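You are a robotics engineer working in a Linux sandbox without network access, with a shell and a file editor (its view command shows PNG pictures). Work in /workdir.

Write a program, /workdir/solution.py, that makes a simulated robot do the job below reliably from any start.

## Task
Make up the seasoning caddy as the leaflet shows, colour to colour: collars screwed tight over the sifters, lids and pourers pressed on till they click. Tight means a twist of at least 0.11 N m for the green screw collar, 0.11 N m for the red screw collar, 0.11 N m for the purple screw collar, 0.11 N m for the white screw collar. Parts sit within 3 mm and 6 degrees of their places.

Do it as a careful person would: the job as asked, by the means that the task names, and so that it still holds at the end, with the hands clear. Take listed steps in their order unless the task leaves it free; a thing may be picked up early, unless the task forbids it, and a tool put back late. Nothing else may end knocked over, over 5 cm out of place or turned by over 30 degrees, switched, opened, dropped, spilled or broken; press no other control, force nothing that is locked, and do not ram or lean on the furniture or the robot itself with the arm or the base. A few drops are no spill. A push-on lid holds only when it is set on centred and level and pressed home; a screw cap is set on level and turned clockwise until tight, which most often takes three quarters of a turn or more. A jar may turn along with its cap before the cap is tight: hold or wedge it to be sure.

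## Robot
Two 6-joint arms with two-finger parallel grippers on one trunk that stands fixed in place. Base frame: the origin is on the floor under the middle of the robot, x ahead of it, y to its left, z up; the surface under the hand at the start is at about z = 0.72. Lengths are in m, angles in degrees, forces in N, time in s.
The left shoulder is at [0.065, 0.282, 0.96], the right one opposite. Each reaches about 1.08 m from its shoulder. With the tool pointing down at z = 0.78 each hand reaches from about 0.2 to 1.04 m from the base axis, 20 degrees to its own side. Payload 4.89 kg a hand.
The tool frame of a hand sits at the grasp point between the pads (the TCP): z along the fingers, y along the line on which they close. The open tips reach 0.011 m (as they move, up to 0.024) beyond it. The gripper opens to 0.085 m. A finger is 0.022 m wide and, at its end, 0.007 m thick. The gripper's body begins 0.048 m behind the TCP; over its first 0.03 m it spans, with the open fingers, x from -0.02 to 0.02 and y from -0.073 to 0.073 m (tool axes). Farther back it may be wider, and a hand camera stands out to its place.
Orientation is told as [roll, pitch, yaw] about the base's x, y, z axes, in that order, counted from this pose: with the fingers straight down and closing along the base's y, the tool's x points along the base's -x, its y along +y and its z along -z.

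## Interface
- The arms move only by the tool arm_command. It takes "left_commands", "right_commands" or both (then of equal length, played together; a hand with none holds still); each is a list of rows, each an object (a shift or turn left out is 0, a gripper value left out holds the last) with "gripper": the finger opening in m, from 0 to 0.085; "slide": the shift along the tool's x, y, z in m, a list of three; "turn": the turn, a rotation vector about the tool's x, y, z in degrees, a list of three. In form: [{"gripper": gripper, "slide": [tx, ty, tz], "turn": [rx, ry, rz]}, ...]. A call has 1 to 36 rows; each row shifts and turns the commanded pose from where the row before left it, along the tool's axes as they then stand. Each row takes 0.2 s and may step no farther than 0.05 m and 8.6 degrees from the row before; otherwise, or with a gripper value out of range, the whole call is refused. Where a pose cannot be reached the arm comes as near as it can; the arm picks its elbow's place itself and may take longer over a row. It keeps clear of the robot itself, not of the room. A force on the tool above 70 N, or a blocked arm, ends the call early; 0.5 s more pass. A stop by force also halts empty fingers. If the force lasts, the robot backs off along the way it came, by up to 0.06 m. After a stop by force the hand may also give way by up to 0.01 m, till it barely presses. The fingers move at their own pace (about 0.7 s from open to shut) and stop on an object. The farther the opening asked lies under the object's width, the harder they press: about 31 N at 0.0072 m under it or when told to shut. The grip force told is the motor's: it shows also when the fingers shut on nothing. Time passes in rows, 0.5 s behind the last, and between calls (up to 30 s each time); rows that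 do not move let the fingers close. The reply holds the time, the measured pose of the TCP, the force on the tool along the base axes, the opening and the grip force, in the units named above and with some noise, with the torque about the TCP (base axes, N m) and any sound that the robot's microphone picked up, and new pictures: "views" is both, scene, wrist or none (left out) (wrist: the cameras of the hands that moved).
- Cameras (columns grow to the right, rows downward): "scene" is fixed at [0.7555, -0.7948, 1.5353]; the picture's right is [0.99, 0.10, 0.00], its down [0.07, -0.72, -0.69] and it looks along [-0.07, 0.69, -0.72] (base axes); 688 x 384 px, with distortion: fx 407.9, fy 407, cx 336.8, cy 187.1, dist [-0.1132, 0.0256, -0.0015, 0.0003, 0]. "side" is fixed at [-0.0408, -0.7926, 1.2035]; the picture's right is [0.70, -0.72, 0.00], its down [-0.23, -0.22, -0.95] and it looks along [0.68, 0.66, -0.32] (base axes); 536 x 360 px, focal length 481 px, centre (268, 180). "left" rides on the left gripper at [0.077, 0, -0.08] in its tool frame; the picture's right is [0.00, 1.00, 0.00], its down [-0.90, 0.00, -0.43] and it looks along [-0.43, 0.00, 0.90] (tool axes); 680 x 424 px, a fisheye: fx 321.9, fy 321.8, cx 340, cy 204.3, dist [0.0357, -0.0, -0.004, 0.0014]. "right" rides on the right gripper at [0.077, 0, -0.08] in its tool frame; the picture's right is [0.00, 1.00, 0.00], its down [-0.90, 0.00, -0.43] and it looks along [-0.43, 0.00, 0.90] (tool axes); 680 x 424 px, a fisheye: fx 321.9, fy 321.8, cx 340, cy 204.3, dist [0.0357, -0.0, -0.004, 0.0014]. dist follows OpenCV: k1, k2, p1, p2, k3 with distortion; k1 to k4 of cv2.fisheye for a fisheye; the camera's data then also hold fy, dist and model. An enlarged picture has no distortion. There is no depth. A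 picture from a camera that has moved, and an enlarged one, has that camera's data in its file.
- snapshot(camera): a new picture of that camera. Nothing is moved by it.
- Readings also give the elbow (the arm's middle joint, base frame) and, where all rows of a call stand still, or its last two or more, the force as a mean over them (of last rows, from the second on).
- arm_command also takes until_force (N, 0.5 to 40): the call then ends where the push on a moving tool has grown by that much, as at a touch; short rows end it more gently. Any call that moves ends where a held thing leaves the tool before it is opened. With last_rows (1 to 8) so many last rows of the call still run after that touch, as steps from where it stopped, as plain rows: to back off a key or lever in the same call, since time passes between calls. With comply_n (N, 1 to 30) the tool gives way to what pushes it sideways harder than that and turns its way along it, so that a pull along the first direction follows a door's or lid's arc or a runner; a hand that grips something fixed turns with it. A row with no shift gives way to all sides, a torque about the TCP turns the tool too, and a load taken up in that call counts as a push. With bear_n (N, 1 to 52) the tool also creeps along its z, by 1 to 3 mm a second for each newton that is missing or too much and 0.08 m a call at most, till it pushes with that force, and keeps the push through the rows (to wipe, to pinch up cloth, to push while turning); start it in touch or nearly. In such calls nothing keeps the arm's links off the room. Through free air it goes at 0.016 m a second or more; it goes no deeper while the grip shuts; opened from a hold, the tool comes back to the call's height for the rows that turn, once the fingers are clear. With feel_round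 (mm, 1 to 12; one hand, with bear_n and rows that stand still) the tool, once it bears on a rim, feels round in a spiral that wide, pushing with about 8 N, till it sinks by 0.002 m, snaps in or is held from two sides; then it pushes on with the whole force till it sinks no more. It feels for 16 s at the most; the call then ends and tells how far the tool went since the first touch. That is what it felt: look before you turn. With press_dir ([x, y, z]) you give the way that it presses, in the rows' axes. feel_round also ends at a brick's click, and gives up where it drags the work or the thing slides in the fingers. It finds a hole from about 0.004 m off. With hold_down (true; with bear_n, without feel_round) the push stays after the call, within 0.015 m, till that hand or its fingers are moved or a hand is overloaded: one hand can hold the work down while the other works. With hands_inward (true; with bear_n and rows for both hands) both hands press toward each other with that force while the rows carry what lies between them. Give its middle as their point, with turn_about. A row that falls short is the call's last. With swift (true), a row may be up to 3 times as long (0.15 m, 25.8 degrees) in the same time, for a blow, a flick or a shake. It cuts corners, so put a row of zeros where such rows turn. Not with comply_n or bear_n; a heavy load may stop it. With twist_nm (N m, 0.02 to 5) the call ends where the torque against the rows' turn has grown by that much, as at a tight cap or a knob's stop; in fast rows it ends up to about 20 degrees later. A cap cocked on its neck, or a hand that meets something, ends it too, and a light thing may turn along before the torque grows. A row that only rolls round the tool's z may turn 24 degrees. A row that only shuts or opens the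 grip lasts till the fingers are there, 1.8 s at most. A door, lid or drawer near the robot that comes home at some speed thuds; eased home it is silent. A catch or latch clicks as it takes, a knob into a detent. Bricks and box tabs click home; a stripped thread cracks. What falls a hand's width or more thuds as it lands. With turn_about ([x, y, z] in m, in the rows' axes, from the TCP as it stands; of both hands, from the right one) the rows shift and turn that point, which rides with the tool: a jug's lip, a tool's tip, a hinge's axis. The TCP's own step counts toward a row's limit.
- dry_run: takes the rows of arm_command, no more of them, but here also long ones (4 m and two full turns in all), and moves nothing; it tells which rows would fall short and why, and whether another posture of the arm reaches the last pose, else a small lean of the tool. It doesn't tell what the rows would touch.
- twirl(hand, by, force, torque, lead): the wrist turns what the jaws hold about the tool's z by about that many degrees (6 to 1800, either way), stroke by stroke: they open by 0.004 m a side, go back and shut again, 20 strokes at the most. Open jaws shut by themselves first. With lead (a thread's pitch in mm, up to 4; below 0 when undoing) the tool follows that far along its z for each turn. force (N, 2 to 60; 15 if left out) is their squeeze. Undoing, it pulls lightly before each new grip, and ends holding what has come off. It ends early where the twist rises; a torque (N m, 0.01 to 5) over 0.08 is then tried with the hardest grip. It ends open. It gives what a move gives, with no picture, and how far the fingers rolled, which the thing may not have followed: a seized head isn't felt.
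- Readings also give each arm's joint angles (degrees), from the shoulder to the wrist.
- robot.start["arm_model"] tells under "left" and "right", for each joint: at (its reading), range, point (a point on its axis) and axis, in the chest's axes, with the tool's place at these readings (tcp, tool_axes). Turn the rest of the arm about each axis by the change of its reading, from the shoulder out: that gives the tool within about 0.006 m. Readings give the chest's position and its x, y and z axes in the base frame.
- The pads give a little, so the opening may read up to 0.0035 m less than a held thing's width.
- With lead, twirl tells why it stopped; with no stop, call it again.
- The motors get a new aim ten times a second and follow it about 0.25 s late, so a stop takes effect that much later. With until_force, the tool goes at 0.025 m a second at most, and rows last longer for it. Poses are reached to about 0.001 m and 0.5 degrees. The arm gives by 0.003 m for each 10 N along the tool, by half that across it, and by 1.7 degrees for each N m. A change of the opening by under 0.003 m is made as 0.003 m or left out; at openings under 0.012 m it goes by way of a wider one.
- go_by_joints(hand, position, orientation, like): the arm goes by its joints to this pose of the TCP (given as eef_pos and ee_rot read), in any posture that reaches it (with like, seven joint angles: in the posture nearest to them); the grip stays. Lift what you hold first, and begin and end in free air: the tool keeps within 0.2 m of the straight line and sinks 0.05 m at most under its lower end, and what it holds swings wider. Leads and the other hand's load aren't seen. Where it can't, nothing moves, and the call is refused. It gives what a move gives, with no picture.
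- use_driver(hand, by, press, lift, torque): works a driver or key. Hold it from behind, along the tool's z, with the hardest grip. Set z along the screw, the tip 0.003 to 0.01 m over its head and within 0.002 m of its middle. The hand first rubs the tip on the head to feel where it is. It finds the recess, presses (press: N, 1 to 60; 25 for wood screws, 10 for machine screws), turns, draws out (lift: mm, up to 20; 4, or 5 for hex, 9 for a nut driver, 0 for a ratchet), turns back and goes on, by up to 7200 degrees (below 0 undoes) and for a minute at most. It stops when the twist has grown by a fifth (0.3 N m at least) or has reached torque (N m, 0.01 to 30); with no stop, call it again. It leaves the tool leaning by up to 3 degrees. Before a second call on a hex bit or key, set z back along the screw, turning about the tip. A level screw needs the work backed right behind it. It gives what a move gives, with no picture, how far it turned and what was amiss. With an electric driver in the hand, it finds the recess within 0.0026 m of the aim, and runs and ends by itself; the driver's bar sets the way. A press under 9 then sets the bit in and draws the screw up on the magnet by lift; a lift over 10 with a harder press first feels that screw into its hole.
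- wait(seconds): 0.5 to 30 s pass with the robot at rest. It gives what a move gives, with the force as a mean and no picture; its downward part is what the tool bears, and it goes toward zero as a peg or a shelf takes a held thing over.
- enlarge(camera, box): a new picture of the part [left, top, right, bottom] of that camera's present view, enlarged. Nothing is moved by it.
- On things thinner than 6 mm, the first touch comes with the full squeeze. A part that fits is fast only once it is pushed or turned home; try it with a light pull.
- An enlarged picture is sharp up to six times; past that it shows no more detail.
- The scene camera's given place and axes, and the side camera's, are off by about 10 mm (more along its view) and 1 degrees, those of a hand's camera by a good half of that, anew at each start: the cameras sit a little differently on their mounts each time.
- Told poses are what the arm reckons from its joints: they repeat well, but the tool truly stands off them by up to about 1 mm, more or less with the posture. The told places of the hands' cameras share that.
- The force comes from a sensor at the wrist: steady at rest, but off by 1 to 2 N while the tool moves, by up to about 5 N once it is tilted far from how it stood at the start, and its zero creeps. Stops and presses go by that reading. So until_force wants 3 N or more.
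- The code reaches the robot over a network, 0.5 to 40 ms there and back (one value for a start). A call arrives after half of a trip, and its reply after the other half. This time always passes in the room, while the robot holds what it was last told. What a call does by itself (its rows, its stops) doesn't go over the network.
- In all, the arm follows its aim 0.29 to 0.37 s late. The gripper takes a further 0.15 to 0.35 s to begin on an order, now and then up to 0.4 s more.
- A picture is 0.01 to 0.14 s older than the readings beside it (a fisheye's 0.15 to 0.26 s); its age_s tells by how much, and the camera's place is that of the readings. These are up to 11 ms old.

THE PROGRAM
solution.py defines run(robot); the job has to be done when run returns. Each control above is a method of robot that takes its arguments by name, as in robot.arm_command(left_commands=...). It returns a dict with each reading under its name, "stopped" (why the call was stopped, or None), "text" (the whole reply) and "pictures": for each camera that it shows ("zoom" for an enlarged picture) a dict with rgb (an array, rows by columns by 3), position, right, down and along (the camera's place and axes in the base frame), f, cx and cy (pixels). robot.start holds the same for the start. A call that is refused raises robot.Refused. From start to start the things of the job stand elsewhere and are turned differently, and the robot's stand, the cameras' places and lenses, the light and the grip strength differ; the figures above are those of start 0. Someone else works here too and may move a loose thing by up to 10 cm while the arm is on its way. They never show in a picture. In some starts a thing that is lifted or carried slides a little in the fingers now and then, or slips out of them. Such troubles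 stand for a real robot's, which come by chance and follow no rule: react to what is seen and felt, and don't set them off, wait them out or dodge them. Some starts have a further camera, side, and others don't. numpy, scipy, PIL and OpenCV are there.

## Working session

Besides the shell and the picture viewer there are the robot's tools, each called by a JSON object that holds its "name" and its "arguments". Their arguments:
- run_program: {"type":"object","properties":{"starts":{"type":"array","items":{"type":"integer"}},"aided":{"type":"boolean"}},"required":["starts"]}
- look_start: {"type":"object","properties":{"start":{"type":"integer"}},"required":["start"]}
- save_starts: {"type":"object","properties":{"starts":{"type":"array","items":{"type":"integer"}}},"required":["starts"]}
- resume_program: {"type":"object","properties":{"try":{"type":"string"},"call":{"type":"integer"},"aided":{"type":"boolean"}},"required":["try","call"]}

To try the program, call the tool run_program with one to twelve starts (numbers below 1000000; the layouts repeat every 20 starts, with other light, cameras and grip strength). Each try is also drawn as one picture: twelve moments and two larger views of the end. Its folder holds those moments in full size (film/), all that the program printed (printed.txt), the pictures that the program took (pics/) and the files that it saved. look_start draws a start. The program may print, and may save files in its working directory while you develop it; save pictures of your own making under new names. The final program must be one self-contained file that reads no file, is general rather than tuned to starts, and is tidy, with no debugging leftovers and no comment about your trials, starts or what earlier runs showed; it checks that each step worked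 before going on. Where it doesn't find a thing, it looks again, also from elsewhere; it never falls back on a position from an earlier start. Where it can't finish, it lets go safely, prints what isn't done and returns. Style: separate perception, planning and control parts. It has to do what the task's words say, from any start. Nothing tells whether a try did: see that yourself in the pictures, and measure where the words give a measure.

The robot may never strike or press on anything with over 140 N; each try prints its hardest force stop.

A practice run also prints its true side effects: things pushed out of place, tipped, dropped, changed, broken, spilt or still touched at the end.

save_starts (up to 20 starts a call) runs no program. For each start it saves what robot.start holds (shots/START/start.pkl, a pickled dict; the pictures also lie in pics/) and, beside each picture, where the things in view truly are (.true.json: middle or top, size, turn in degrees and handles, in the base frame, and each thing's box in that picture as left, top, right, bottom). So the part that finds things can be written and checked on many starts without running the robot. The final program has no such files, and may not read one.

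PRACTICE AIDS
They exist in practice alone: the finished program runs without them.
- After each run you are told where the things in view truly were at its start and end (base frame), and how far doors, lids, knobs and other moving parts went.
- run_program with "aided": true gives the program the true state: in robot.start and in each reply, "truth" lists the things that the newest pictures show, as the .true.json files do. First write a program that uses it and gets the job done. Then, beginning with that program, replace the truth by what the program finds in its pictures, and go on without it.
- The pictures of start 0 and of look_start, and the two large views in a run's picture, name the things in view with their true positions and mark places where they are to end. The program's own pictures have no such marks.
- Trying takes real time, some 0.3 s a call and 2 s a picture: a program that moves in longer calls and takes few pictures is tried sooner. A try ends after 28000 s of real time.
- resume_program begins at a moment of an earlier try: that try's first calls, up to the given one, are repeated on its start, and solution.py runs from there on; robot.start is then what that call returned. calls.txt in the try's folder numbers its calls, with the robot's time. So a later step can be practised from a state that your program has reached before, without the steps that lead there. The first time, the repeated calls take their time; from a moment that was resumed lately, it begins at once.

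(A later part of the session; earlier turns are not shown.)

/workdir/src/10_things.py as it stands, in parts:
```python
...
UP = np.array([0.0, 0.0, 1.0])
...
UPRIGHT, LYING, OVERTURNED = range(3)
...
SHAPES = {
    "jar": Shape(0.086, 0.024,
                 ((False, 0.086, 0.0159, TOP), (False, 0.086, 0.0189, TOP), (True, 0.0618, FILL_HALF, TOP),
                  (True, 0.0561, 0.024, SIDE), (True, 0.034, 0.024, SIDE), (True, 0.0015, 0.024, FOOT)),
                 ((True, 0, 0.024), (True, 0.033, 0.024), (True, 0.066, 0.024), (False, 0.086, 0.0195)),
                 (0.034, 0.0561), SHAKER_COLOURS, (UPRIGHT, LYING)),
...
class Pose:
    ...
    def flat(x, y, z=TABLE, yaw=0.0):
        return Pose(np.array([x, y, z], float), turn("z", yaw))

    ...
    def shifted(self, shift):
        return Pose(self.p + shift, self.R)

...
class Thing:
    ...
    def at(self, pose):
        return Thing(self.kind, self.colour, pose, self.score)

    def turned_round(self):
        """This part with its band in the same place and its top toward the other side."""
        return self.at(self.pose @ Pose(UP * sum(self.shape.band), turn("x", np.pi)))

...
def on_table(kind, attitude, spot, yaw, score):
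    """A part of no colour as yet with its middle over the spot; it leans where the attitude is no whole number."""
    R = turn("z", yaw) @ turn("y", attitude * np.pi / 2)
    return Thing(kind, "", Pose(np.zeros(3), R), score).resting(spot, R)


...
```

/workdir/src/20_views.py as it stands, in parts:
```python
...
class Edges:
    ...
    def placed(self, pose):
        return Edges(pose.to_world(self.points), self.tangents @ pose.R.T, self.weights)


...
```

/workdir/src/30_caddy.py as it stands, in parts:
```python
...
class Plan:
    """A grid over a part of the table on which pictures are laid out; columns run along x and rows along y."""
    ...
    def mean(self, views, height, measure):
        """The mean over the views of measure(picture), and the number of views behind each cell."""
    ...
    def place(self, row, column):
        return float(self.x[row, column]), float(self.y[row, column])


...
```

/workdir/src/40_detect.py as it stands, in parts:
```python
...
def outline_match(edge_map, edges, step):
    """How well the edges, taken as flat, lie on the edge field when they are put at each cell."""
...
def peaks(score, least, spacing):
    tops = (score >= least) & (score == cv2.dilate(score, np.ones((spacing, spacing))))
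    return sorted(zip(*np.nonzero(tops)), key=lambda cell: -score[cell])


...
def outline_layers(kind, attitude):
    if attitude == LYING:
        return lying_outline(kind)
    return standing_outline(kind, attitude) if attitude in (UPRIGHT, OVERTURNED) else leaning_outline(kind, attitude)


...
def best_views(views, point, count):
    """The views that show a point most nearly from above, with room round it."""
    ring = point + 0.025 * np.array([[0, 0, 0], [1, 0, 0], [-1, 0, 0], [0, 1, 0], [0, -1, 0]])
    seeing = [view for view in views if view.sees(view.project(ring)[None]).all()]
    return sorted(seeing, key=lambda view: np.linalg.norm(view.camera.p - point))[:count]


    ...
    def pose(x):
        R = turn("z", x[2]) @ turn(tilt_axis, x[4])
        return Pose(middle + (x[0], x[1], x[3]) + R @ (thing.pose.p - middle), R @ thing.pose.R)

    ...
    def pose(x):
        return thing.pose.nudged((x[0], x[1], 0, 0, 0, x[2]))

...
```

```bash
cd /workdir; free -m; nproc; cat /sys/fs/cgroup/memory.max 2>/dev/null; cat /sys/fs/cgroup/memory.events 2>/dev/null; dmesg 2>/dev/null | tail -5; cat src/40_detect.py; cat dev/st.py dev/lr.py
```

```text
               total        used        free      shared  buff/cache   available
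Mem:            3984         400        3155          13         697        3583
Swap:              0           0           0
2
# ======================================================================================================================
# Perception: finding the parts
# ======================================================================================================================

AS_LAID_OUT = [(kind, SHAPES[kind].attitudes[0]) for kind in STEPS]


def after_a_fall(fallen):
    """The kinds and attitudes to look for where a part of this kind may have fallen; one bottle can fell another."""
    return AS_LAID_OUT + [(kind, attitude) for kind, shape in SHAPES.items() for attitude in shape.attitudes[1:]
                          if kind == fallen or (shape.square and SHAPES[fallen].square)]


def propped_up(kind):
    """The attitudes, in quarter turns from upright, in which a flat part may lean against something."""
    return [(kind, degrees / 90) for degrees in (20, 38, 55, 125, 142, 160) if kind in PAINTED_RINGS]


def edge_field(picture):
    """Sharp edges as (cos, sin) of twice their normal's angle and a strength, all between -1 and 1."""
    logs = np.log(picture + 20)
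    along_x, along_y = (cv2.Sobel(logs, -1, *order, scale=1 / 8) for order in ((1, 0), (0, 1)))
    xx, yy, xy = ((a * b) @ np.ones(3, np.float32) for a, b in ((along_x,) * 2, (along_y,) * 2, (along_x, along_y)))
    power = xx + yy
    floor = 0.0012 + 0.7 * cv2.GaussianBlur(power, (0, 0), 3)
    return np.dstack([xx - yy, 2 * xy, power]) / (power + floor)[..., None]


def outline_match(edge_map, edges, step):
    """How well the edges, taken as flat, lie on the edge field when they are put at each cell."""
    size = int(np.abs(edges.points[:, :2]).max() / step) + 3
    angles = 2 * np.arctan2(edges.tangents[:, 0], -edges.tangents[:, 1])
    columns, rows = np.round(edges.points[:, :2] / step + size).astype(int).T
    score = 0
    for channel, values in enumerate((np.cos(angles), np.sin(angles))):
        kernel = np.zeros((2 * size + 1,) * 2, np.float32)
        np.add.at(kernel, (rows, columns), values / len(values))
        score = score + cv2.filter2D(edge_map[..., channel], -1, kernel, borderType=0)
    return score


def peaks(score, least, spacing):
    tops = (score >= least) & (score == cv2.dilate(score, np.ones((spacing, spacing))))
    return sorted(zip(*np.nonzero(tops)), key=lambda cell: -score[cell])


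def standing_outline(kind, attitude):
    """What shows all round an upright or overturned part from above: layers of (height, flat edges, weight, yaws)."""
    shape = SHAPES[kind]
    shown = (TOP, UPPER, OUTLINE) if attitude == UPRIGHT else (FOOT, UNDER)
    contours = [contour[:3] for contour in shape.contours if contour[3] in shown and contour[2] > 0.007]
    ring_weight = (0.4 if shape.square else 1) / sum(not square for square, _, _ in contours)
    return [(height if attitude == UPRIGHT else shape.height - height, contour_edges(square, 0, half),
             0.6 if square else ring_weight, np.radians(np.arange(0, 90 if square else 1, 6)))
            for square, height, half in contours]


def lying_outline(kind):
    """Such layers for a part on its side, round its middle and with its top toward x."""
    shape, yaws = SHAPES[kind], np.radians(np.arange(0, 360, 10))
    radius = shape.radius
    if kind == "pourer":
        cap = rectangle_edges((0, 0, 0), POURER_CAP / 2, radius, 0.002, 12)
        spout = [line_edges((0.017, side * 0.0042, 0), (0.037, side * 0.0025, 0), 10) for side in (-1, 1)]
        return [(radius, Edges.joined([cap, *spout]), 1, yaws)]
    ends = np.subtract(shape.band, shape.height / 2)
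    rims = [line_edges((x, -0.7 * radius, 0), (x, 0.7 * radius, 0), 20) for x in ends]
    flanks = [line_edges((ends[0], y, 0), (ends[1], y, 0), 10) for y in (-radius, radius)]
    heights = (2 * radius, 1.8 * radius) if shape.square else (1.85 * radius, radius)
    return [(heights[0], Edges.joined(rims), 0.6, yaws), (heights[1], Edges.joined(flanks), 0.4, yaws)]


def leaning_outline(kind, attitude):
    """Such layers for a flat part that leans toward x: those of its upper end, tilted and cut into slices."""
    end = UPRIGHT if attitude < LYING else OVERTURNED
    tilted = on_table(kind, attitude, (0, 0), 0, 0).pose @ on_table(kind, end, (0, 0), 0, 0).pose.inverse()
    layers = []
    for height, ring, weight, _ in standing_outline(kind, end):
        edges = ring.placed(tilted @ Pose.flat(0, 0, TABLE + height))
        heights = np.round((edges.points[:, 2] - TABLE) / 0.004) * 0.004
        for level in np.unique(heights):
            cut = heights == level
            layers.append((level, Edges(edges.points[cut], edges.tangents[cut], edges.weights[cut]),
                           weight * cut.mean(), np.radians(np.arange(0, 360, 20))))
    return layers


def outline_layers(kind, attitude):
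    if attitude == LYING:
        return lying_outline(kind)
    return standing_outline(kind, attitude) if attitude in (UPRIGHT, OVERTURNED) else leaning_outline(kind, attitude)


def propose(views, area, sought, floor):
    """Rough poses at which the outlines of the sought kinds and attitudes show at their heights over the floor."""
    plan = Plan(area, 0.001)
    fields, proposals = {}, []
    for kind, attitude in sought:
        layers = outline_layers(kind, attitude)
        scores = np.float32(0)
        for height, edges, weight, yaws in layers:
            if height not in fields:
                fields[height] = plan.mean(views, floor + height, edge_field)[0]
            scores = scores + weight * np.stack([
                outline_match(fields[height], edges.placed(Pose.flat(0, 0, 0, yaw)), plan.step) for yaw in yaws])
        score, best_yaw = scores.max(0), max((layer[3] for layer in layers), key=len)[scores.argmax(0)]
        if kind == "pourer":
            yellowness = cv2.blur(plan.mean(views, floor + SHAPES[kind].radius, tint)[0][..., 1], (13, 13))
            score = score * (yellowness > np.median(yellowness) + 0.3)
        proposals += [on_table(kind, attitude, plan.place(*cell), best_yaw[cell], score[cell])
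                      for cell in peaks(score, 0.17 if attitude == LYING else 0.2, 21)[:30]]
    proposals += [guess.turned_round() for guess in proposals if guess.attitude == LYING and guess.kind != "pourer"]
    return [guess.at(guess.pose.shifted(UP * floor)) for guess in proposals]


def best_views(views, point, count):
    """The views that show a point most nearly from above, with room round it."""
    ring = point + 0.025 * np.array([[0, 0, 0], [1, 0, 0], [-1, 0, 0], [0, 1, 0], [0, -1, 0]])
    seeing = [view for view in views if view.sees(view.project(ring)[None]).all()]
    return sorted(seeing, key=lambda view: np.linalg.norm(view.camera.p - point))[:count]


def fit_on_table(thing, views, reaches=(0.003, 0.002, 0.0015, 0.001), starts=()):
    """The thing slid and turned on its support until its edges fit the views, with the fit's quality as its score.

    Of a part that leans, the height and the tilt are fitted too.
    """
    middle, tilt_axis = thing.middle, turn("z", thing.heading)[:, 1]

    def pose(x):
        R = turn("z", x[2]) @ turn(tilt_axis, x[4])
        return Pose(middle + (x[0], x[1], x[3]) + R @ (thing.pose.p - middle), R @ thing.pose.R)

    spreads = (0.005, 0.005, 0.1 * (thing.shape.square or thing.slant > 0.05), 0.002 * thing.leaning,
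               0.1 * thing.leaning)
    x, quality = best_alignment(lambda x: [(view, part_edges(thing.kind, pose(x), view)) for view in views],
                                spreads, reaches, [np.append(start, (0, 0)) for start in starts])
    return Thing(thing.kind, thing.colour, pose(x), quality)


def fit_seated(thing, view, above):
    """A seated part slid and turned until its edges, from this height on it upward, fit the view."""
    def pose(x):
        return thing.pose.nudged((x[0], x[1], 0, 0, 0, x[2]))

    spreads = (0.002, 0.002, 0.08 * (thing.shape.square and above < thing.shape.height / 2))
    starts = [UP * skew for skew in (-spreads[2], spreads[2]) if skew] + ring_of_starts(0.0025)
    x, quality = best_alignment(lambda x: [(view, part_edges(thing.kind, pose(x), view, above))], spreads,
                                (0.002, 0.0015, 0.001, 0.0007, 0.0005, 0.0005), starts)
    return Thing(thing.kind, thing.colour, pose(x), quality)


def paint_points(thing, view):
    """Points on a part, in the world, where the view shows its colour."""
    shape = thing.shape
    if not shape.square and thing.kind != "pourer" and thing.attitude != LYING:
        rings = PAINTED_RINGS[thing.kind][thing.attitude == OVERTURNED]
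        return thing.pose.to_world(np.concatenate([contour_edges(False, *ring).points for ring in rings]))
    heights = np.linspace(0.038, 0.051, 5) if shape.square else np.linspace(0.003, min(thing.length - 0.003, 0.014), 5)
    band = Edges.joined([contour_edges(shape.square, height, shape.radius) for height in heights])
    outward = np.cross(band.tangents, UP)
    outward *= np.sign((outward * band.points).sum(1))[:, None]
    facing = (unit(thing.pose.to_local(view.camera.p) - band.points) * outward).sum(1)
    return thing.pose.to_world(band.points[facing > 0.15])


def paint_of(thing, views):
    """A part's tint against the table's; None if the views do not show it."""
    samples = []
    for view in views:
        pixels = view.project(paint_points(thing, view))[None]
        if pixels.size and view.sees(pixels).sum() > 20:
            samples.append(tint(view.colours(pixels)[view.sees(pixels)]) - table_tint(view))
    return np.median(np.concatenate(samples), axis=0) if samples else None


def ring_tints(thing, view, radius):
    """The tints round a circle in the plane of whichever end of a part is up."""
    ring = contour_edges(False, thing.shape.height * (thing.attitude == UPRIGHT), radius)
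    return tint(view.colours(view.project(thing.pose.to_world(ring.points))[None]))[0]


def ring_step(thing, views, inner, outer):
    """How much the tint changes between two such circles, all the way round and not only where a shadow ends."""
    steps = np.concatenate([ring_tints(thing, view, outer) - ring_tints(thing, view, inner) for view in views])
    return np.linalg.norm(np.median(steps, axis=0))


def shows_sieve(thing, views):
    """Whether the lightness goes up and down twelve times round what would be a sifter's outer ring of holes."""
    waves = abs(np.fft.rfft([ring_tints(thing, view, 0.0115)[:, 2] for view in views])) / 28
    return (waves[:, 12] > 3 * (0.003 + np.sqrt((waves[:, [7, 8, 9, 15, 16, 17]] ** 2).mean(1)))).any()


def looks_hollow(thing, views):
    """Whether a lid shows a dark ring between its middle and its rim, as it does when it lies open end up."""
    return min(ring_step(thing, views, 0.011, 0.0165), ring_step(thing, views, 0.0165, 0.0197)) > 0.12


def filled_at_foot(thing, views):
    """Whether a lying bottle shows its contents, yellower or darker than empty glass, toward its supposed foot."""
    spots = thing.pose.to_world(np.outer((0.012, sum(thing.shape.band) - 0.012), UP)) + UP * 0.012
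    foot, top = np.mean([tint(view.colours(view.project(spots)[None]))[0] for view in views], axis=0) @ (0, 1, -0.3)
    return foot > top + 0.05


def stands_out(thing, paint, view):
    """Whether a small part's colour ends round it, as that of a piece of wood would not."""
    pixels = view.project(thing.middle + contour_edges(False, 0, thing.shape.radius + 0.012).points)
    gaps = (tint(view.colours(pixels[None]))[0] - table_tint(view) - paint)[:, :2]
    return np.mean(np.linalg.norm(gaps, axis=1) < 0.45 * np.hypot(*paint[:2])) < 0.15


def colour_name(paint, choices):
    """Which of the colours a tint is, or None."""
    chroma, hue = np.hypot(paint[0], paint[1]), np.arctan2(paint[1], paint[0])
    if "white" in choices and chroma < 0.17:
        return "white" if paint[2] > -0.1 else None
    gaps = {name: abs(wrap(hue - np.arctan2(*tint(PAINT[name])[1::-1]))) for name in choices if name != "white"}
    name = min(gaps, key=gaps.get)
    return name if chroma > 0.12 and gaps[name] < np.radians(28) else None


def has_its_marks(thing, paint, views):
    """Whether the views show what sets a part in this attitude apart from others of much the same outline."""
    chroma = np.hypot(*paint[:2])
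    if thing.shape.square:
        return thing.attitude == UPRIGHT or (colour_name(paint, POCKETS) in thing.shape.colours
                                             and filled_at_foot(thing, views))
    if thing.kind == "pourer":
        return chroma > 0.3 and any(stands_out(thing, paint, view) for view in views)
    if thing.attitude == LYING:
        return chroma > 0.3 or paint[2] > 0.15
    if (chroma < 0.17 and shows_sieve(thing, views)) != ((thing.kind, thing.attitude) == ("sifter", UPRIGHT)):
        return False
    if thing.kind == "sifter":
        return chroma < 0.17
    if thing.kind == "collar":
        return ring_step(thing, views, 0.004, 0.016 if thing.attitude == UPRIGHT else 0.022) > 0.25
    return looks_hollow(thing, views) == (thing.attitude == OVERTURNED)


def identify(thing, views):
    """Names the colour of a fitted part; None where the pictures do not show such a part after all."""
    paint = paint_of(thing, views)
    if paint is None or not has_its_marks(thing, paint, views):
        return None
    return "grey" if thing.kind == "sifter" else colour_name(paint, thing.shape.colours)


def least_fit(thing, view):
    """The quality of a fit from which on a close view bears a part out; undersides, flanks and glass show few edges."""
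    if thing.pose.to_local(view.camera.p)[2] < 0:
        return 0.28
    return 0.35 if thing.shape.square or thing.attitude != UPRIGHT else 0.45


def looks_like(thing, view):
    """Whether a close view, with the hand's shadow in it, leaves a part's colour and marks as they were seen before."""
    paint = paint_of(thing, [view])
    if paint is None:
        return True
    if (thing.kind, thing.attitude) == ("sifter", UPRIGHT):
        return shows_sieve(thing, [view])
    if (thing.kind, thing.attitude) == ("lid", UPRIGHT) and looks_hollow(thing, [view]):
        return False
    if np.hypot(*table_tint(view)[:2]) > 0.2 and thing.middle[2] > TABLE + CADDY_HEIGHT:
        return True  # the caddy fills the view, and leaves no grey to judge a colour by
    if thing.colour in ("white", "grey"):
        return np.hypot(*paint[:2]) < 0.25
    return colour_name(paint, [name for name in thing.shape.colours if name != "white"]) == thing.colour


def detect(views, area, sought, ruled_out, floor=0.0):
    """The parts of the sought kinds and attitudes within the area, surest first.

    They rest on a floor this high over the table; ruled_out(point) bars a place.
    """
    found = []
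    for guess in sorted(propose(views, area, sought, floor), key=lambda guess: -guess.score):
        seeing = best_views(views, guess.middle, 5)
        if not seeing or ruled_out(guess.middle):
            continue
        if any(other.score > guess.score + 0.85 and guess.crowds(other, 0.03) for other in found):
            continue
        thing = fit_on_table(guess, seeing)
        if thing.score < 0.55 and identify(thing, seeing):
            thing = fit_on_table(guess, seeing, starts=ring_of_starts(0.004))
        thing.colour = identify(thing, seeing) if thing.score > 0.25 else None
        if thing.colour:
            quality = np.median([fit_on_table(thing, [view], (0.002, 0.0015, 0.001)).score for view in seeing[:3]])
            thing.score = guess.score + quality
            if quality > (0.32 if thing.shape.square and thing.attitude == LYING else 0.38) and thing.score > 0.68:
                found.append(thing)
    kept = []
    for thing in sorted(found, key=lambda thing: -thing.score):
        if not any(thing.crowds(other, 0.9 * (thing.shape.radius + other.shape.radius)) for other in kept):
            kept.append(thing)
    return kept


def leaflet_edges():
    half, top = LEAFLET_HALF_WIDTH, np.array([np.tan(LEAFLET_LEAN), 0, 1]) * LEAFLET_HEIGHT
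    sides = [line_edges((0, side, 0) + 0.05 * top, (0, side, 0) + 0.5 * top, 20) for side in (-half, half)]
    return Edges.joined(sides + [line_edges((0, 0.01 - half, 0), (0, half - 0.01, 0), 40)])


def find_leaflet(views, caddy):
    """The middle of the leaflet's lower edge, with x toward its back, and the quality of the fit.

    That edge shows as a long step up to white with print behind it, somewhere beyond the caddy.
    """
    def step_up(picture):
        light = np.pad(tint(picture)[..., 2:], ((0, 0), (3, 2), (0, 0)), mode="edge")
        return np.clip(light[:, 5:] - light[:, :-5], 0, 0.4)

    plan = Plan(WORK_AREA, 0.002)
    printed = cv2.blur(plan.mean(views, 0.03, edge_field)[0][..., 2], (25, 1))
    evidence = plan.mean(views, 0.004, step_up)[0][..., 0] * np.minimum(np.pad(printed, ((0, 0), (0, 22)))[:, 22:], 0.2)
    evidence *= plan.x > caddy.p[0] + CADDY_HALF[1]
    along = np.arange(-135, 136)
    yaws = np.radians(np.arange(-20, 20.1, 0.5))
    score, best_yaw = np.zeros_like(evidence), np.zeros_like(evidence)
    for yaw in yaws:
        kernel = np.zeros((len(along),) * 2, np.float32)
        rows, columns = (np.round(along * factor).astype(int) + 135 for factor in (np.cos(yaw), -np.sin(yaw)))
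        kernel[rows, columns] = np.where(abs(along) * plan.step < LEAFLET_HALF_WIDTH, 1, -1)
        here = cv2.filter2D(evidence, -1, kernel, borderType=0)
        best_yaw[here > score] = yaw
        score = np.maximum(score, here)
    fits = []
    for cell in peaks(score, 0.4 * score.max(), 21)[:4]:
        guess = Pose.flat(*plan.place(*cell), yaw=best_yaw[cell])
        near = sorted(views, key=lambda view: np.linalg.norm(view.camera.p - guess.p))[:8]
        x, quality = align(lambda x: [(view, leaflet_edges().placed(guess.nudged(x))) for view in near],
                           (0.005, 0.02, 0, 0, 0, 0.02), (0.02, 0.015, 0.01, 0.006, 0.004, 0.003))
        fits.append((guess.nudged(x), quality))
    return max(fits, key=lambda fit: fit[1])


def bare_table(views, area):
    """A plan of the area, and for each cell how far it is from anything that is not seen as smooth table."""
    plan = Plan(area, 0.002)
    edges, count = plan.mean(views, 0.005, edge_field)
    busy = (cv2.blur(edges[..., 2], (3, 3)) > 0.22) | (count == 0)
    busy[[0, -1]] = busy[:, [0, -1]] = True
    return plan, cv2.distanceTransform((~busy).astype(np.uint8), cv2.DIST_L2, 5) * plan.step


def fit_in_hand(thing, view):
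    """How a held part sits in the tool frame, sought near how it sat before, and the quality of the fit.

    One picture tells little about depth and tilt, so these are left as they were unless it shows a clear change.
    """
    grip = thing.pose
    pivot = Pose(grip.to_world(UP * np.clip(grip.to_local(np.zeros(3))[2], 0, thing.shape.height)))
    about_pivot = pivot.inverse() @ grip
    free = np.array([0.003, 0.001, 0.003, 0.01, 0.05, 0.01 * (thing.shape.square or abs(grip.R[2, 2]) < 0.9)])

    def held(x):
        return pivot.nudged(x) @ about_pivot

    def scene(x):
        return [(view, part_edges(thing.kind, view.tool @ held(x), view))]

    reaches = (0.002, 0.0015, 0.001, 0.0007, 0.0005)
    steady = align(scene, free * (1, 1, 0, 0, 0, 1), reaches)
    slides = [(*(-0.003 * steps * view.tool.R[2, ::2]), 0) for steps in sorted(range(-5, 9), key=abs)]
    slides += itertools.product((0, -0.003, 0.003), (0, 0.003, 0.007, -0.003), (0, -0.15, 0.15))
    starts = [np.array([along, 0, down, 0, tilt, 0]) for along, down, tilt in slides] if steady[1] < 0.7 else []
    best = best_alignment(scene, free, reaches, starts)
    slight = abs(best[0][2]) < 0.0012 and abs(best[0][4]) < np.radians(2.5)
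    x, quality = steady if steady[1] > best[1] - (0.1 if slight else 0.0) else best
    return held(x), quality


from show import *
np.set_printoptions(suppress=True,linewidth=220)
def state(path):
    G=globals()
    def back(o):
        if isinstance(o, tuple) and len(o) == 3 and isinstance(o[0], str) and o[0] == '@':
            x = object.__new__(G[o[1]]); x.__dict__.update(back(o[2])); return x
        if isinstance(o, dict): return {k: back(v) for k, v in o.items()}
        if isinstance(o, list): return [back(v) for v in o]
        if isinstance(o, tuple): return tuple(back(v) for v in o)
        return o
    S=back(pickle.load(open(path,'rb'))); return S['job']['scene'],{a['hand']:a['chain'] for a in S['arms']}
def mm(v): return (np.asarray(v)*1000).round(1).tolist()
def leaflet_box(P):
    w=LEAFLET_HALF_WIDTH; t=np.array([np.tan(LEAFLET_LEAN),0,1])*LEAFLET_HEIGHT
    return Edges.joined([line_edges((0,-w,0),(0,w,0),60)]+[line_edges((0,s*w,0),t+(0,s*w,0),40) for s in (-1,1)]+[line_edges(t+(0,-w,0),t+(0,w,0),60)]+[line_edges((0,s*w,0),(LEAFLET_DEPTH,s*w,0),20) for s in (-1,1)]+[line_edges((LEAFLET_DEPTH,-.5,0),(LEAFLET_DEPTH,.5,0),60)]).placed(P)

def mounts(run):
    S=pickle.load(open(run+'/s_survey.pkl','rb')); return {a['hand']:a['mount_error'] for a in S['arms']}
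def survey_views(run):
    L,get=views(run); err=mounts(run)
    return [get(i).calibrated(err[e['hand']]) for i,e in enumerate(L[:15])]
# lr.py RUN,first,count,x,y ...: hypotheses near a point in some views, and what detect says
from st import *
A=('up','ly','ov')
for spec in sys.argv[1:]:
    run,a,n,x,y=spec.split(','); L,get=views('runs/'+run); V=[get(i) for i in range(int(a),int(a)+int(n))]; p=np.array([float(x),float(y),TABLE])
    t0=time.time(); D=detect(V,around(p,.17),ANY_WAY_UP,lambda p:False)
    print(spec,round(time.time()-t0,1),[f"{d}/{A[d.attitude]} {d.middle[0]:.3f} {d.middle[1]:.3f} {d.score:.2f}" for d in D])
    for g in propose(V,around(p,.08),ANY_WAY_UP):
        if level_gap(g.middle,p)>.015: continue
        S=best_views(V,g.middle,5)
        if not S: continue
        t=fit_on_table(g,S); q=np.median([fit_on_table(t,[v],(0.002,0.0015,0.001)).score for v in S[:3]]); P=paint_of(t,S)
        if t.score>.3: print('   ',t.kind,A[t.attitude],mm(t.middle)[:2],'g %.2f fit %.2f q %.2f'%(g.score,t.score,q),identify(t,S),None if P is None else P.astype(float).round(2),'' if t.attitude==LYING or t.kind not in PAINTED_RINGS else 'steps %.2f %.2f'%(ring_step(t,S,.016,.0195),ring_step(t,S,.004,.022)))
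```

```bash
cd /workdir; export PYTHONPATH=$PYTHONPATH:dev; cat dev/ed.py
python3 - <<'E'
from ed import *
import re
s=open('src/40_detect.py').read()
a=s.index('def propose('); b=s.index('def best_views(')
new='''def outline_scores(plan, views, layers, floor):
    """For each cell of the plan, how well an outline's layers fit there at the best of their yaws, and that yaw."""
    fields = {height: plan.mean(views, floor + height, edge_field)[0] for height in {layer[0] for layer in layers}}

    def match(turning, yaw):
        return sum(weight * outline_match(fields[height], edges.placed(Pose.flat(0, 0, 0, yaw)), plan.step)
                   for height, edges, weight, yaws in layers if (len(yaws) > 1) == turning)

    rings = match(False, 0)
    score, best_yaw = np.full_like(plan.x, -1), np.zeros_like(plan.x)
    for yaw in max((layer[3] for layer in layers), key=len):
        here = rings + match(True, yaw)
        best_yaw[here > score] = yaw
        score = np.maximum(score, here)
    return score, best_yaw


def propose(views, area, sought, floor):
    """Rough poses at which the outlines of the sought kinds and attitudes show at their heights over the floor."""
    plan, proposals = Plan(area, 0.001), []
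    for kind, attitude in sought:
        score, best_yaw = outline_scores(plan, views, outline_layers(kind, attitude), floor)
        if kind == "pourer":
            yellowness = cv2.blur(plan.mean(views, floor + SHAPES[kind].radius, tint)[0][..., 1], (13, 13))
            score = score * (yellowness > np.median(yellowness) + 0.3)
        proposals += [on_table(kind, attitude, plan.place(*cell), float(best_yaw[cell]), score[cell])
                      for cell in peaks(score, 0.17 if attitude == LYING else 0.2, 21)[:30]]
    proposals += [guess.turned_round() for guess in proposals if guess.attitude == LYING and guess.kind != "pourer"]
    return [guess.at(guess.pose.shifted(UP * floor)) for guess in proposals]


'''
open('src/40_detect.py','w').write(s[:a]+new+s[b:])
E
python3 dev/t46.py; grep -n "WORK_AREA =" src/*.py; cat src/10_things.py
```

```text
def sub(path, a, b, n=1):
    s=open(path).read()
    assert s.count(a)>=1, (path, a)
    if n==1: assert s.count(a)==1, (path, a, s.count(a))
    open(path,'w').write(s.replace(a,b))
def between(path, a, b, new):
    """replaces from the start of a up to the start of b (b None: to the end)"""
    s=open(path).read()
    assert s.count(a)==1, (path, a, s.count(a))
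    i=s.index(a); j=len(s) if b is None else s.index(b,i)
    open(path,'w').write(s[:i]+new+s[j:])
start 100364 kB peak 100612 kB anon 51004 kB 0.5
views 262628 kB peak 262628 kB anon 210028 kB 0.7
caddy 265408 kB peak 265408 kB anon 210048 kB 3.3
leaflet 267276 kB peak 267276 kB anon 210180 kB 4.4
detect 282680 kB peak 343204 kB anon 224900 kB 18.8
20 24.382548520910905
bare 282924 kB peak 343204 kB anon 224900 kB 19.0
detect2 268340 kB peak 343204 kB anon 210316 kB 55.5
20 24.382548520910905
src/10_things.py:7:WORK_AREA = (0.18, -0.70, 1.02, 0.42)  # least x, least y, greatest x, greatest y
# ======================================================================================================================
# The things
# ======================================================================================================================

TABLE = 0.72
UP = np.array([0.0, 0.0, 1.0])
WORK_AREA = (0.18, -0.70, 1.02, 0.42)  # least x, least y, greatest x, greatest y

CADDY_HALF = (0.131, 0.089)
CADDY_HEIGHT = 0.038
POCKET_PITCH = (0.082, 0.041)
POCKET_HALF = 0.0253
POCKET_FLOOR = 0.010
TAG_ROW = 0.0785
TAG_HALF = (0.028, 0.007)
POCKETS = {"purple": (-1, 1), "brown": (0, 1), "white": (1, 1), "green": (-1, -1), "yellow": (0, -1), "red": (1, -1)}

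LEAFLET_HALF_WIDTH = 0.21
LEAFLET_HEIGHT = 0.27
LEAFLET_LEAN = np.radians(30)
LEAFLET_DEPTH = 0.19  # from its lower edge to the wall that it stands against

SHAKER_COLOURS = ("white", "purple", "red", "green")
CRUET_COLOURS = ("brown", "yellow")
PAINT = {"white": (225, 225, 222), "purple": (105, 58, 150), "red": (200, 48, 42), "green": (60, 130, 54),
         "yellow": (226, 192, 45), "brown": (135, 84, 50), "oak": (180, 125, 75), "grey": (130, 130, 130)}

THREAD_PITCH = 0.003
THREAD_TRAVEL = 0.006  # from where a collar first rests on its jar to where it is tight
STEPS = ("jar", "sifter", "collar", "lid", "cruet", "pourer")
BASE_OF = {"sifter": "jar", "collar": "sifter", "lid": "collar", "pourer": "cruet"}
SEAT_HEIGHTS = {"sifter": 0.078, "collar": -0.002, "lid": 0.016, "pourer": 0.112}  # of its foot over its base's foot


@dataclass(frozen=True)
class Shape:
    """A kind of part as it stands upright, measured from the middle of its foot.

    A contour is (square or not, height, half width, where it shows). SIDE edges show on the side toward the camera;
    so do TOP and FOOT edges, and all round from above or from below; UPPER and UNDER ones only from above or from
    below; an OUTLINE only against the background. The hull is made of rings given by the first three of these.
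    """
    height: float
    radius: float
    contours: tuple
    hull: tuple
    band: tuple  # the heights between which its side is most plainly seen; on a bottle, those of the label
    colours: tuple
    attitudes: tuple  # in which it can rest on the table; the first is how it is laid out

    @property
    def square(self):
        return self.hull[0][0]


SIDE, TOP, FOOT, UPPER, UNDER, OUTLINE = range(6)
UPRIGHT, LYING, OVERTURNED = range(3)
POURER_CAP = 0.0204
SIFTER_PLUG = 0.0148
GLASS_CORNER = 0.0075
FILL_HALF = 0.0217
FILL_FOOT = (True, 0.004, FILL_HALF, FOOT)  # shows plainly only while a bottle lies on its side
SHAPES = {
    "jar": Shape(0.086, 0.024,
                 ((False, 0.086, 0.0159, TOP), (False, 0.086, 0.0189, TOP), (True, 0.0618, FILL_HALF, TOP),
                  (True, 0.0561, 0.024, SIDE), (True, 0.034, 0.024, SIDE), (True, 0.0015, 0.024, FOOT)),
                 ((True, 0, 0.024), (True, 0.033, 0.024), (True, 0.066, 0.024), (False, 0.086, 0.0195)),
                 (0.034, 0.0561), SHAKER_COLOURS, (UPRIGHT, LYING)),
    "cruet": Shape(0.126, 0.024,
                   ((False, 0.126, 0.0075, TOP), (False, 0.1254, 0.0102, TOP), (False, 0.1118, 0.0135, TOP),
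                    (True, 0.0795, FILL_HALF, TOP), (True, 0.0596, 0.024, SIDE), (True, 0.0375, 0.024, SIDE),
                    (True, 0.0012, 0.024, FOOT)),
                   ((True, 0, 0.024), (True, 0.045, 0.024), (True, 0.089, 0.024), (False, 0.126, 0.011)),
                   (0.0375, 0.0596), CRUET_COLOURS, (UPRIGHT, LYING)),
    "sifter": Shape(0.011, 0.019,
                    ((False, 0.0105, 0.01865, TOP), (False, 0.008, 0.01865, UNDER), (False, 0.0, 0.0138, UNDER)),
                    ((False, 0, SIFTER_PLUG), (False, 0.008, 0.0194), (False, 0.011, 0.0194)),
                    (0.008, 0.011), ("grey",), (UPRIGHT, OVERTURNED)),
    "collar": Shape(0.022, 0.0235,
                    ((False, 0.022, 0.0145, UPPER), (False, 0.022, 0.01735, UPPER), (False, 0.0159, 0.02295, TOP),
                     (False, 0.0, 0.0232, FOOT), (False, 0.0, 0.0205, UNDER)),
                    ((False, 0, 0.024), (False, 0.016, 0.024), (False, 0.022, 0.0185)),
                    (0, 0.016), SHAKER_COLOURS, (UPRIGHT, LYING, OVERTURNED)),
    "lid": Shape(0.011, 0.0215,
                 ((False, 0.0109, 0.02055, TOP), (False, 0.0, 0.0216, FOOT), (False, 0.0, 0.0193, UNDER)),
                 ((False, 0, 0.022), (False, 0.011, 0.022)),
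                 (0, 0.011), SHAKER_COLOURS, (UPRIGHT, LYING, OVERTURNED)),
    "pourer": Shape(0.0485, 0.014,
                    ((False, 0.0485, 0.0015, TOP), (False, 0.0485, 0.0024, OUTLINE), (False, POURER_CAP, 0.006, FOOT),
                     (False, POURER_CAP, 0.012, UPPER), (False, 0.0177, 0.0141, OUTLINE), (False, 0.0002, 0.0141, FOOT),
                     (False, 0.0012, 0.0105, UNDER)),
                    ((False, 0, 0.0145), (False, POURER_CAP, 0.0145), (False, 0.0485, 0.003)),
                    (0, POURER_CAP), CRUET_COLOURS, (LYING, UPRIGHT)),
}
PAINTED_RINGS = {  # (height, radius) of circles on which a part shows its colour: upright, and overturned
    "sifter": (((0.011, 0.0155), (0.011, 0.0165)), ((0, 0.005), (0, 0.01))),
    "collar": (((0.022, 0.016), (0.016, 0.021)), ((0, 0.022),)),
    "lid": (((0.011, 0.004), (0.011, 0.0115), (0.011, 0.017)), ((0, 0.02), (0.008, 0.004))),
}


def unit(v):
    return v / np.linalg.norm(v, axis=-1, keepdims=True)


def turn(axis, angle):
    """The rotation matrix about an axis, given by its letter or as a unit vector."""
    axis = np.eye(3)["xyz".index(axis)] if isinstance(axis, str) else axis
    return Rotation.from_rotvec(axis * angle).as_matrix()


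def level_gap(a, b):
    """The distance between two points as seen from above."""
    return np.hypot(a[0] - b[0], a[1] - b[1])


def wrap(angle, period=2 * np.pi):
    return (angle + period / 2) % period - period / 2


@dataclass
class Pose:
    p: np.ndarray
    R: np.ndarray = field(default_factory=lambda: np.eye(3))

    @staticmethod
    def flat(x, y, z=TABLE, yaw=0.0):
        return Pose(np.array([x, y, z], float), turn("z", yaw))

    @property
    def yaw(self):
        return np.arctan2(-self.R[0, 1], self.R[1, 1])

    def __matmul__(self, other):
        return Pose(self.p + self.R @ other.p, self.R @ other.R)

    def inverse(self):
        return Pose(-self.R.T @ self.p, self.R.T)

    def to_world(self, points):
        return np.asarray(points) @ self.R.T + self.p

    def to_local(self, points):
        return (np.asarray(points) - self.p) @ self.R

    def shifted(self, shift):
        return Pose(self.p + shift, self.R)

    def nudged(self, step):
        """Shifted by step[:3] and turned by step[3:], both along its own axes."""
        return self @ Pose(np.asarray(step[:3], float), Rotation.from_rotvec(step[3:6]).as_matrix())


@dataclass(eq=False)
class Thing:
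    kind: str
    colour: str
    pose: Pose
    score: float = 0.0

    @property
    def shape(self):
        return SHAPES[self.kind]

    @property
    def attitude(self):
        rise = self.pose.R[2, 2]
        return LYING if abs(rise) < 0.35 else UPRIGHT if rise > 0 else OVERTURNED

    @property
    def slant(self):
        """The sine of the angle between its axis and the vertical."""
        return np.hypot(*self.pose.R[:2, 2])

    @property
    def leaning(self):
        return 0.05 < self.slant < 0.998

    @property
    def heading(self):
        """The way in which the top of a lying or leaning part points."""
        return np.arctan2(self.pose.R[1, 2], self.pose.R[0, 2])

    @property
    def length(self):
        """From its foot to its top, not counting a spout."""
        return POURER_CAP if self.kind == "pourer" else self.shape.height

    @property
    def middle(self):
        return self.pose.to_world(UP * self.length / 2)

    def outline(self):
        """Points all round the part, in rings from its foot to its top."""
        angles = np.radians(np.arange(22.5 / 2, 360, 22.5))
        circle = np.stack([np.cos(angles), np.sin(angles), 0 * angles], 1)
        marks = (-1, -0.5, 0, 0.5, 1)
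        square = np.array([(x, y, 0) for x in marks for y in marks if 1 in (abs(x), abs(y))])
        return self.pose.to_world(np.concatenate([(square if is_square else circle) * half + UP * height
                                                  for is_square, height, half in self.shape.hull]))

    def at(self, pose):
        return Thing(self.kind, self.colour, pose, self.score)

    def turned_round(self):
        """This part with its band in the same place and its top toward the other side."""
        return self.at(self.pose @ Pose(UP * sum(self.shape.band), turn("x", np.pi)))

    def resting(self, spot, R):
        """This part as it would rest on the table with its middle over the spot, turned to R."""
        turned = self.at(Pose(np.zeros(3), R))
        reach = self.length / 2 * abs(R[2, 2]) + self.shape.radius * turned.slant
        return self.at(Pose(np.append(spot, TABLE + reach) - turned.middle, R))

    def settled(self):
        """The rotation nearest to its own in which the part can rest."""
        axis = self.pose.R[:, 2]
        level = (UP, turn("z", self.heading)[:, 0], -UP)[self.attitude]
        return Rotation.from_quat([*np.cross(axis, level), 1 + axis @ level]).as_matrix() @ self.pose.R

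    def turned_about_middle(self, R):
        """This part with its middle in the same place, turned to R."""
        return self.at(Pose(self.middle - R[:, 2] * self.length / 2, R))

    def fits(self, kind, colour):
        """Whether it is the part for such a place; the sifters are all alike."""
        return self.kind == kind and self.colour in (colour, "grey")

    def crowds(self, other, distance):
        """Whether two parts are too near for both to be there; one that leans needs less than that distance."""
        return level_gap(self.middle, other.middle) < distance * (0.55 if self.leaning or other.leaning else 1)

    def __str__(self):
        return self.kind if self.kind == "sifter" else f"{self.colour} {self.kind}"


def on_table(kind, attitude, spot, yaw, score):
    """A part of no colour as yet with its middle over the spot; it leans where the attitude is no whole number."""
    R = turn("z", yaw) @ turn("y", attitude * np.pi / 2)
    return Thing(kind, "", Pose(np.zeros(3), R), score).resting(spot, R)


def pocket_pose(caddy, colour):
    column, row = POCKETS[colour]
    return caddy @ Pose(np.array([column * POCKET_PITCH[0], row * POCKET_PITCH[1], POCKET_FLOOR]))


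CAMERA_IN_TOOL = Pose(np.array([0.077, 0.0, -0.08]), turn("y", np.radians(-25.5)) @ turn("z", np.pi / 2))
PALM = np.array([(-0.02, -0.04, -0.06), (0.02, 0.04, -0.048)])


def hand_boxes(opening):
    """The hand as boxes (low corner, high corner) in the tool frame; the first four are the fingers."""
    half = opening / 2
    tip = fingertip(opening)
    right = [((-0.011, half, tip - 0.032), (0.011, half + 0.009, tip)),
             ((-0.014, half - 0.004, tip - 0.052), (0.014, half + 0.024, tip - 0.032)),
             ((-0.020, 0.0, -0.095), (0.020, max(half + 0.032, 0.066), tip - 0.048))]
    boxes = []
    for low, high in right:
        boxes += [(low, high), ((low[0], -high[1], low[2]), (high[0], -low[1], high[2]))]
    boxes += [((-0.056, -0.040, -0.21), (0.040, 0.040, -0.075)), ((0.040, -0.016, -0.125), (0.102, 0.016, -0.075))]
    return np.array(boxes)


def fingertip(opening):
    """How far the fingertips reach beyond the TCP: their linkage carries them forward as they close."""
    return np.sqrt(0.0575 ** 2 - (opening / 2 - 0.0057) ** 2) - 0.033
```

```bash
cd /workdir; for s in 15 16 18 7; do echo "=== $s"; awk '/work_on pourer/{f=1} f' runs/039_start$s/trace.txt | grep -E "FALL|ROOM|SAID|FAILED|work_on|look_round|survey_again|loose| take " | cut -c1-200 | head -42; done
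```

```text
=== 15
# 1561.7 work_on pourer brown
# 1561.7 take right brown pourer ([748.1, -161.1, 751.3], 22, 'lean', 0)
FALL 1597.4 brown pourer [686.8, -480.0, 791.0] 225
SAID Trying again: let fall.
# 1598.9 look_round brown pourer
  loose 11 ['brown pourer(l) 0.708 -0.523 0.94', 'yellow pourer(l) 0.572 -0.429 1.10', 'purple collar 0.952 0.023 1.01', 'red collar 0.570 0.017 1.22', 'white lid 0.561 0.085 1.24', 'white collar 0.32
# 1611.8 work_on pourer brown
# 1611.8 take right brown pourer ([724.2, -520.9, 749.4], -171, 'lean', -35)
# 1661.8 take right brown pourer ([683.7, -480.0, 747.9], -2, 'lean', 0)
# 1702.5 work_on pourer yellow
ROOM yellow pourer 1 [571.9, -429.2, 734.0] 0
SAID Trying again: the yellow pourer is not where it was.
# 1702.5 look_round yellow pourer
  loose 10 ['yellow pourer(l) 0.572 -0.430 1.20', 'purple collar 0.952 0.023 1.01', 'red collar 0.570 0.017 1.22', 'white lid 0.561 0.085 1.24', 'white collar 0.324 0.015 1.28', 'green collar 0.555 -0
# 1715.5 work_on pourer yellow
ROOM yellow pourer 1 [571.8, -429.6, 734.0] 1
SAID Trying again: the yellow pourer is not where it was.
# 1715.5 look_round yellow pourer
  loose 10 ['yellow pourer(l) 0.572 -0.430 1.21', 'purple collar 0.952 0.023 1.01', 'red collar 0.570 0.017 1.22', 'white lid 0.561 0.085 1.24', 'white collar 0.324 0.015 1.28', 'green collar 0.555 -0
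# 1729.9 work_on pourer yellow
ROOM yellow pourer 1 [571.8, -429.6, 734.0] 2
SAID Trying again: the yellow pourer is not where it was.
# 1729.9 look_round yellow pourer
  loose 10 ['yellow pourer(l) 0.572 -0.429 1.21', 'purple collar 0.952 0.023 1.01', 'red collar 0.570 0.017 1.22', 'white lid 0.561 0.085 1.24', 'white collar 0.324 0.015 1.28', 'green collar 0.555 -0
# 1744.2 work_on pourer yellow
ROOM yellow pourer 1 [571.9, -429.5, 734.0] 3
SAID Trying again: the yellow pourer is not where it was.
# 1744.2 look_round yellow pourer
  loose 10 ['yellow pourer(l) 0.572 -0.430 1.20', 'purple collar 0.952 0.023 1.01', 'red collar 0.570 0.017 1.22', 'white lid 0.561 0.085 1.24', 'white collar 0.324 0.015 1.28', 'green collar 0.555 -0
# 1757.3 work_on pourer yellow
ROOM yellow pourer 1 [571.9, -429.6, 734.0] 4
SAID Trying again: the yellow pourer is not where it was.
# 1757.3 look_round yellow pourer
  loose 10 ['yellow pourer(l) 0.572 -0.430 1.22', 'purple collar 0.952 0.023 1.01', 'red collar 0.570 0.017 1.22', 'white lid 0.561 0.085 1.24', 'white collar 0.324 0.015 1.28', 'green collar 0.555 -0
# 1771.7 work_on pourer yellow
ROOM yellow pourer 1 [571.7, -429.7, 734.0] 5
SAID Trying again: the yellow pourer is not where it was.
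FAILED ('pourer', 'yellow') every attempt at the yellow place's pourer has failed
=== 16
# 1483.5 work_on pourer brown
# 1483.5 take right brown pourer ([376.3, -249.7, 751.3], 101, 'lean', 0)
# 1528.2 take right brown pourer ([454.1, -396.0, 746.2], 3, 'lean', 55)
FALL 1553.9 brown pourer [444.6, -391.8, 793.6] 224
SAID Trying again: let fall.
# 1555.5 look_round brown pourer
  loose 9 ['yellow pourer(l) 0.761 -0.439 1.02', 'purple collar 0.681 -0.035 1.10', 'red collar 0.621 0.122 1.24', 'white collar 0.338 0.012 1.27', 'white lid 0.675 0.039 1.29', 'green collar 0.347 0.
# 1568.2 work_on pourer brown
# 1568.2 survey_again (0.03, 0.08) pourer
  loose 10 ['brown pourer(l) 0.507 -0.377 0.74', 'yellow pourer(l) 0.761 -0.439 1.02', 'purple collar 0.680 -0.036 1.11', 'red collar 0.621 0.122 1.26', 'white lid 0.675 0.039 1.26', 'white collar 0.3
# 1642.0 take right brown pourer ([529.4, -373.7, 746.2], 9, 'lean', 55)
SAID Trying again: no room to put the brown pourer down.
SAID Trying again: no room to put the brown pourer down.
SAID Trying again: no room to put the brown pourer down.
SAID Trying again: no room to put the brown pourer down.
SAID Trying again: no room to put the brown pourer down.
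FAILED ('pourer', 'brown') every attempt at the brown place's pourer has failed
# 1683.6 work_on pourer yellow
# 1683.6 take right yellow pourer ([759.3, -436.5, 751.3], -49, 'lean', 0)
# 1717.3 take right yellow pourer ([420.5, -386.0, 749.4], -48, 'lean', -35)
# 1754.7 take right yellow pourer ([431.6, -397.4, 747.9], -3, 'lean', 0)
=== 18
# 1544.2 work_on pourer brown
ROOM brown pourer 1 [698.8, -146.7, 734.0] 0
SAID Trying again: the brown pourer is not where it was.
# 1544.2 look_round brown pourer
  loose 11 ['brown pourer(l) 0.700 -0.146 0.86', 'purple lid 0.703 -0.034 1.55', 'white collar 0.409 -0.054 1.25', 'yellow pourer(l) 0.604 -0.514 1.03', 'purple jar(l) 0.741 -0.160 1.06', 'red collar 
# 1557.2 work_on pourer brown
ROOM brown pourer 1 [699.6, -146.2, 734.0] 1
# 1557.2 take right purple lid ([702.6, -34.0, 745.1], 30, 'lean', 0)
ROOM brown pourer 1 [699.6, -146.2, 734.0] 1
SAID Trying again: the brown pourer is not where it was.
# 1602.0 look_round brown pourer
  loose 11 ['brown pourer(l) 0.699 -0.146 0.90', 'purple lid 0.664 -0.416 1.55', 'white collar 0.409 -0.054 1.25', 'yellow pourer(l) 0.604 -0.514 1.03', 'purple jar(l) 0.741 -0.160 1.06', 'red collar 
# 1616.2 work_on pourer brown
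ROOM brown pourer 1 [699.4, -146.3, 734.0] 2
SAID Trying again: the brown pourer is not where it was.
# 1616.2 look_round brown pourer
  loose 11 ['brown pourer(l) 0.700 -0.146 0.87', 'purple lid 0.664 -0.416 1.55', 'white collar 0.409 -0.054 1.25', 'yellow pourer(l) 0.604 -0.514 1.03', 'purple jar(l) 0.741 -0.160 1.06', 'red collar 
# 1631.8 work_on pourer brown
ROOM brown pourer 1 [699.6, -146.2, 734.0] 3
SAID Trying again: the brown pourer is not where it was.
# 1631.8 look_round brown pourer
  loose 11 ['brown pourer(l) 0.700 -0.146 0.89', 'purple lid 0.664 -0.416 1.55', 'white collar 0.409 -0.054 1.25', 'yellow pourer(l) 0.604 -0.514 1.03', 'purple jar(l) 0.741 -0.160 1.06', 'red collar 
# 1647.4 work_on pourer brown
ROOM brown pourer 1 [699.5, -146.4, 734.0] 4
SAID Trying again: the brown pourer is not where it was.
# 1647.4 look_round brown pourer
  loose 11 ['brown pourer(l) 0.700 -0.146 0.86', 'purple lid 0.664 -0.416 1.55', 'white collar 0.409 -0.054 1.25', 'yellow pourer(l) 0.604 -0.514 1.03', 'purple jar(l) 0.741 -0.160 1.06', 'red collar 
# 1661.8 work_on pourer brown
ROOM brown pourer 1 [699.7, -146.3, 734.0] 5
SAID Trying again: the brown pourer is not where it was.
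FAILED ('pourer', 'brown') every attempt at the brown place's pourer has failed
=== 7
# 1737.7 work_on pourer brown
# 1737.7 take right brown pourer ([736.7, -310.9, 749.9], -80, 'lean', -20)
FALL 1765.8 brown pourer [666.0, -357.9, 789.6] 256
SAID Trying again: let fall.
# 1767.3 look_round brown pourer
  loose 11 ['yellow pourer(l) 0.689 -0.212 0.93', 'brown pourer(l) 0.761 -0.411 0.96', 'sifter 0.339 -0.166 1.59', 'white collar 0.596 -0.026 1.13', 'green collar 0.681 -0.085 1.23', 'red collar 0.506
# 1780.6 work_on pourer brown
ROOM brown pourer 1 [761.3, -411.5, 734.0] 0
SAID Trying again: the brown pourer is not where it was.
# 1780.6 look_round brown pourer
  loose 11 ['brown pourer(l) 0.761 -0.411 0.91', 'yellow pourer(l) 0.689 -0.212 0.93', 'sifter 0.339 -0.166 1.59', 'white collar 0.596 -0.026 1.13', 'green collar 0.681 -0.085 1.23', 'red collar 0.506
# 1795.5 work_on pourer brown
ROOM brown pourer 1 [761.5, -411.5, 734.0] 1
SAID Trying again: the brown pourer is not where it was.
# 1795.5 look_round brown pourer
  loose 11 ['brown pourer(l) 0.762 -0.411 0.95', 'yellow pourer(l) 0.689 -0.212 0.93', 'sifter 0.339 -0.166 1.59', 'white collar 0.596 -0.026 1.13', 'green collar 0.681 -0.085 1.23', 'red collar 0.506
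# 1808.2 work_on pourer brown
ROOM brown pourer 1 [761.6, -411.5, 734.0] 2
SAID Trying again: the brown pourer is not where it was.
# 1808.2 look_round brown pourer
  loose 11 ['brown pourer(l) 0.761 -0.411 0.90', 'yellow pourer(l) 0.689 -0.212 0.93', 'sifter 0.339 -0.166 1.59', 'white collar 0.596 -0.026 1.13', 'green collar 0.681 -0.085 1.23', 'red collar 0.506
# 1820.0 work_on pourer brown
ROOM brown pourer 1 [761.4, -411.3, 734.0] 3
SAID Trying again: the brown pourer is not where it was.
# 1820.0 look_round brown pourer
  loose 11 ['brown pourer(l) 0.762 -0.411 0.94', 'yellow pourer(l) 0.689 -0.212 0.93', 'sifter 0.339 -0.166 1.59', 'white collar 0.596 -0.026 1.13', 'green collar 0.681 -0.085 1.23', 'red collar 0.506
# 1834.1 work_on pourer brown
ROOM brown pourer 1 [761.5, -411.4, 734.0] 4
SAID Trying again: the brown pourer is not where it was.
FAILED ('pourer', 'brown') every attempt at the brown place's pourer has failed
```

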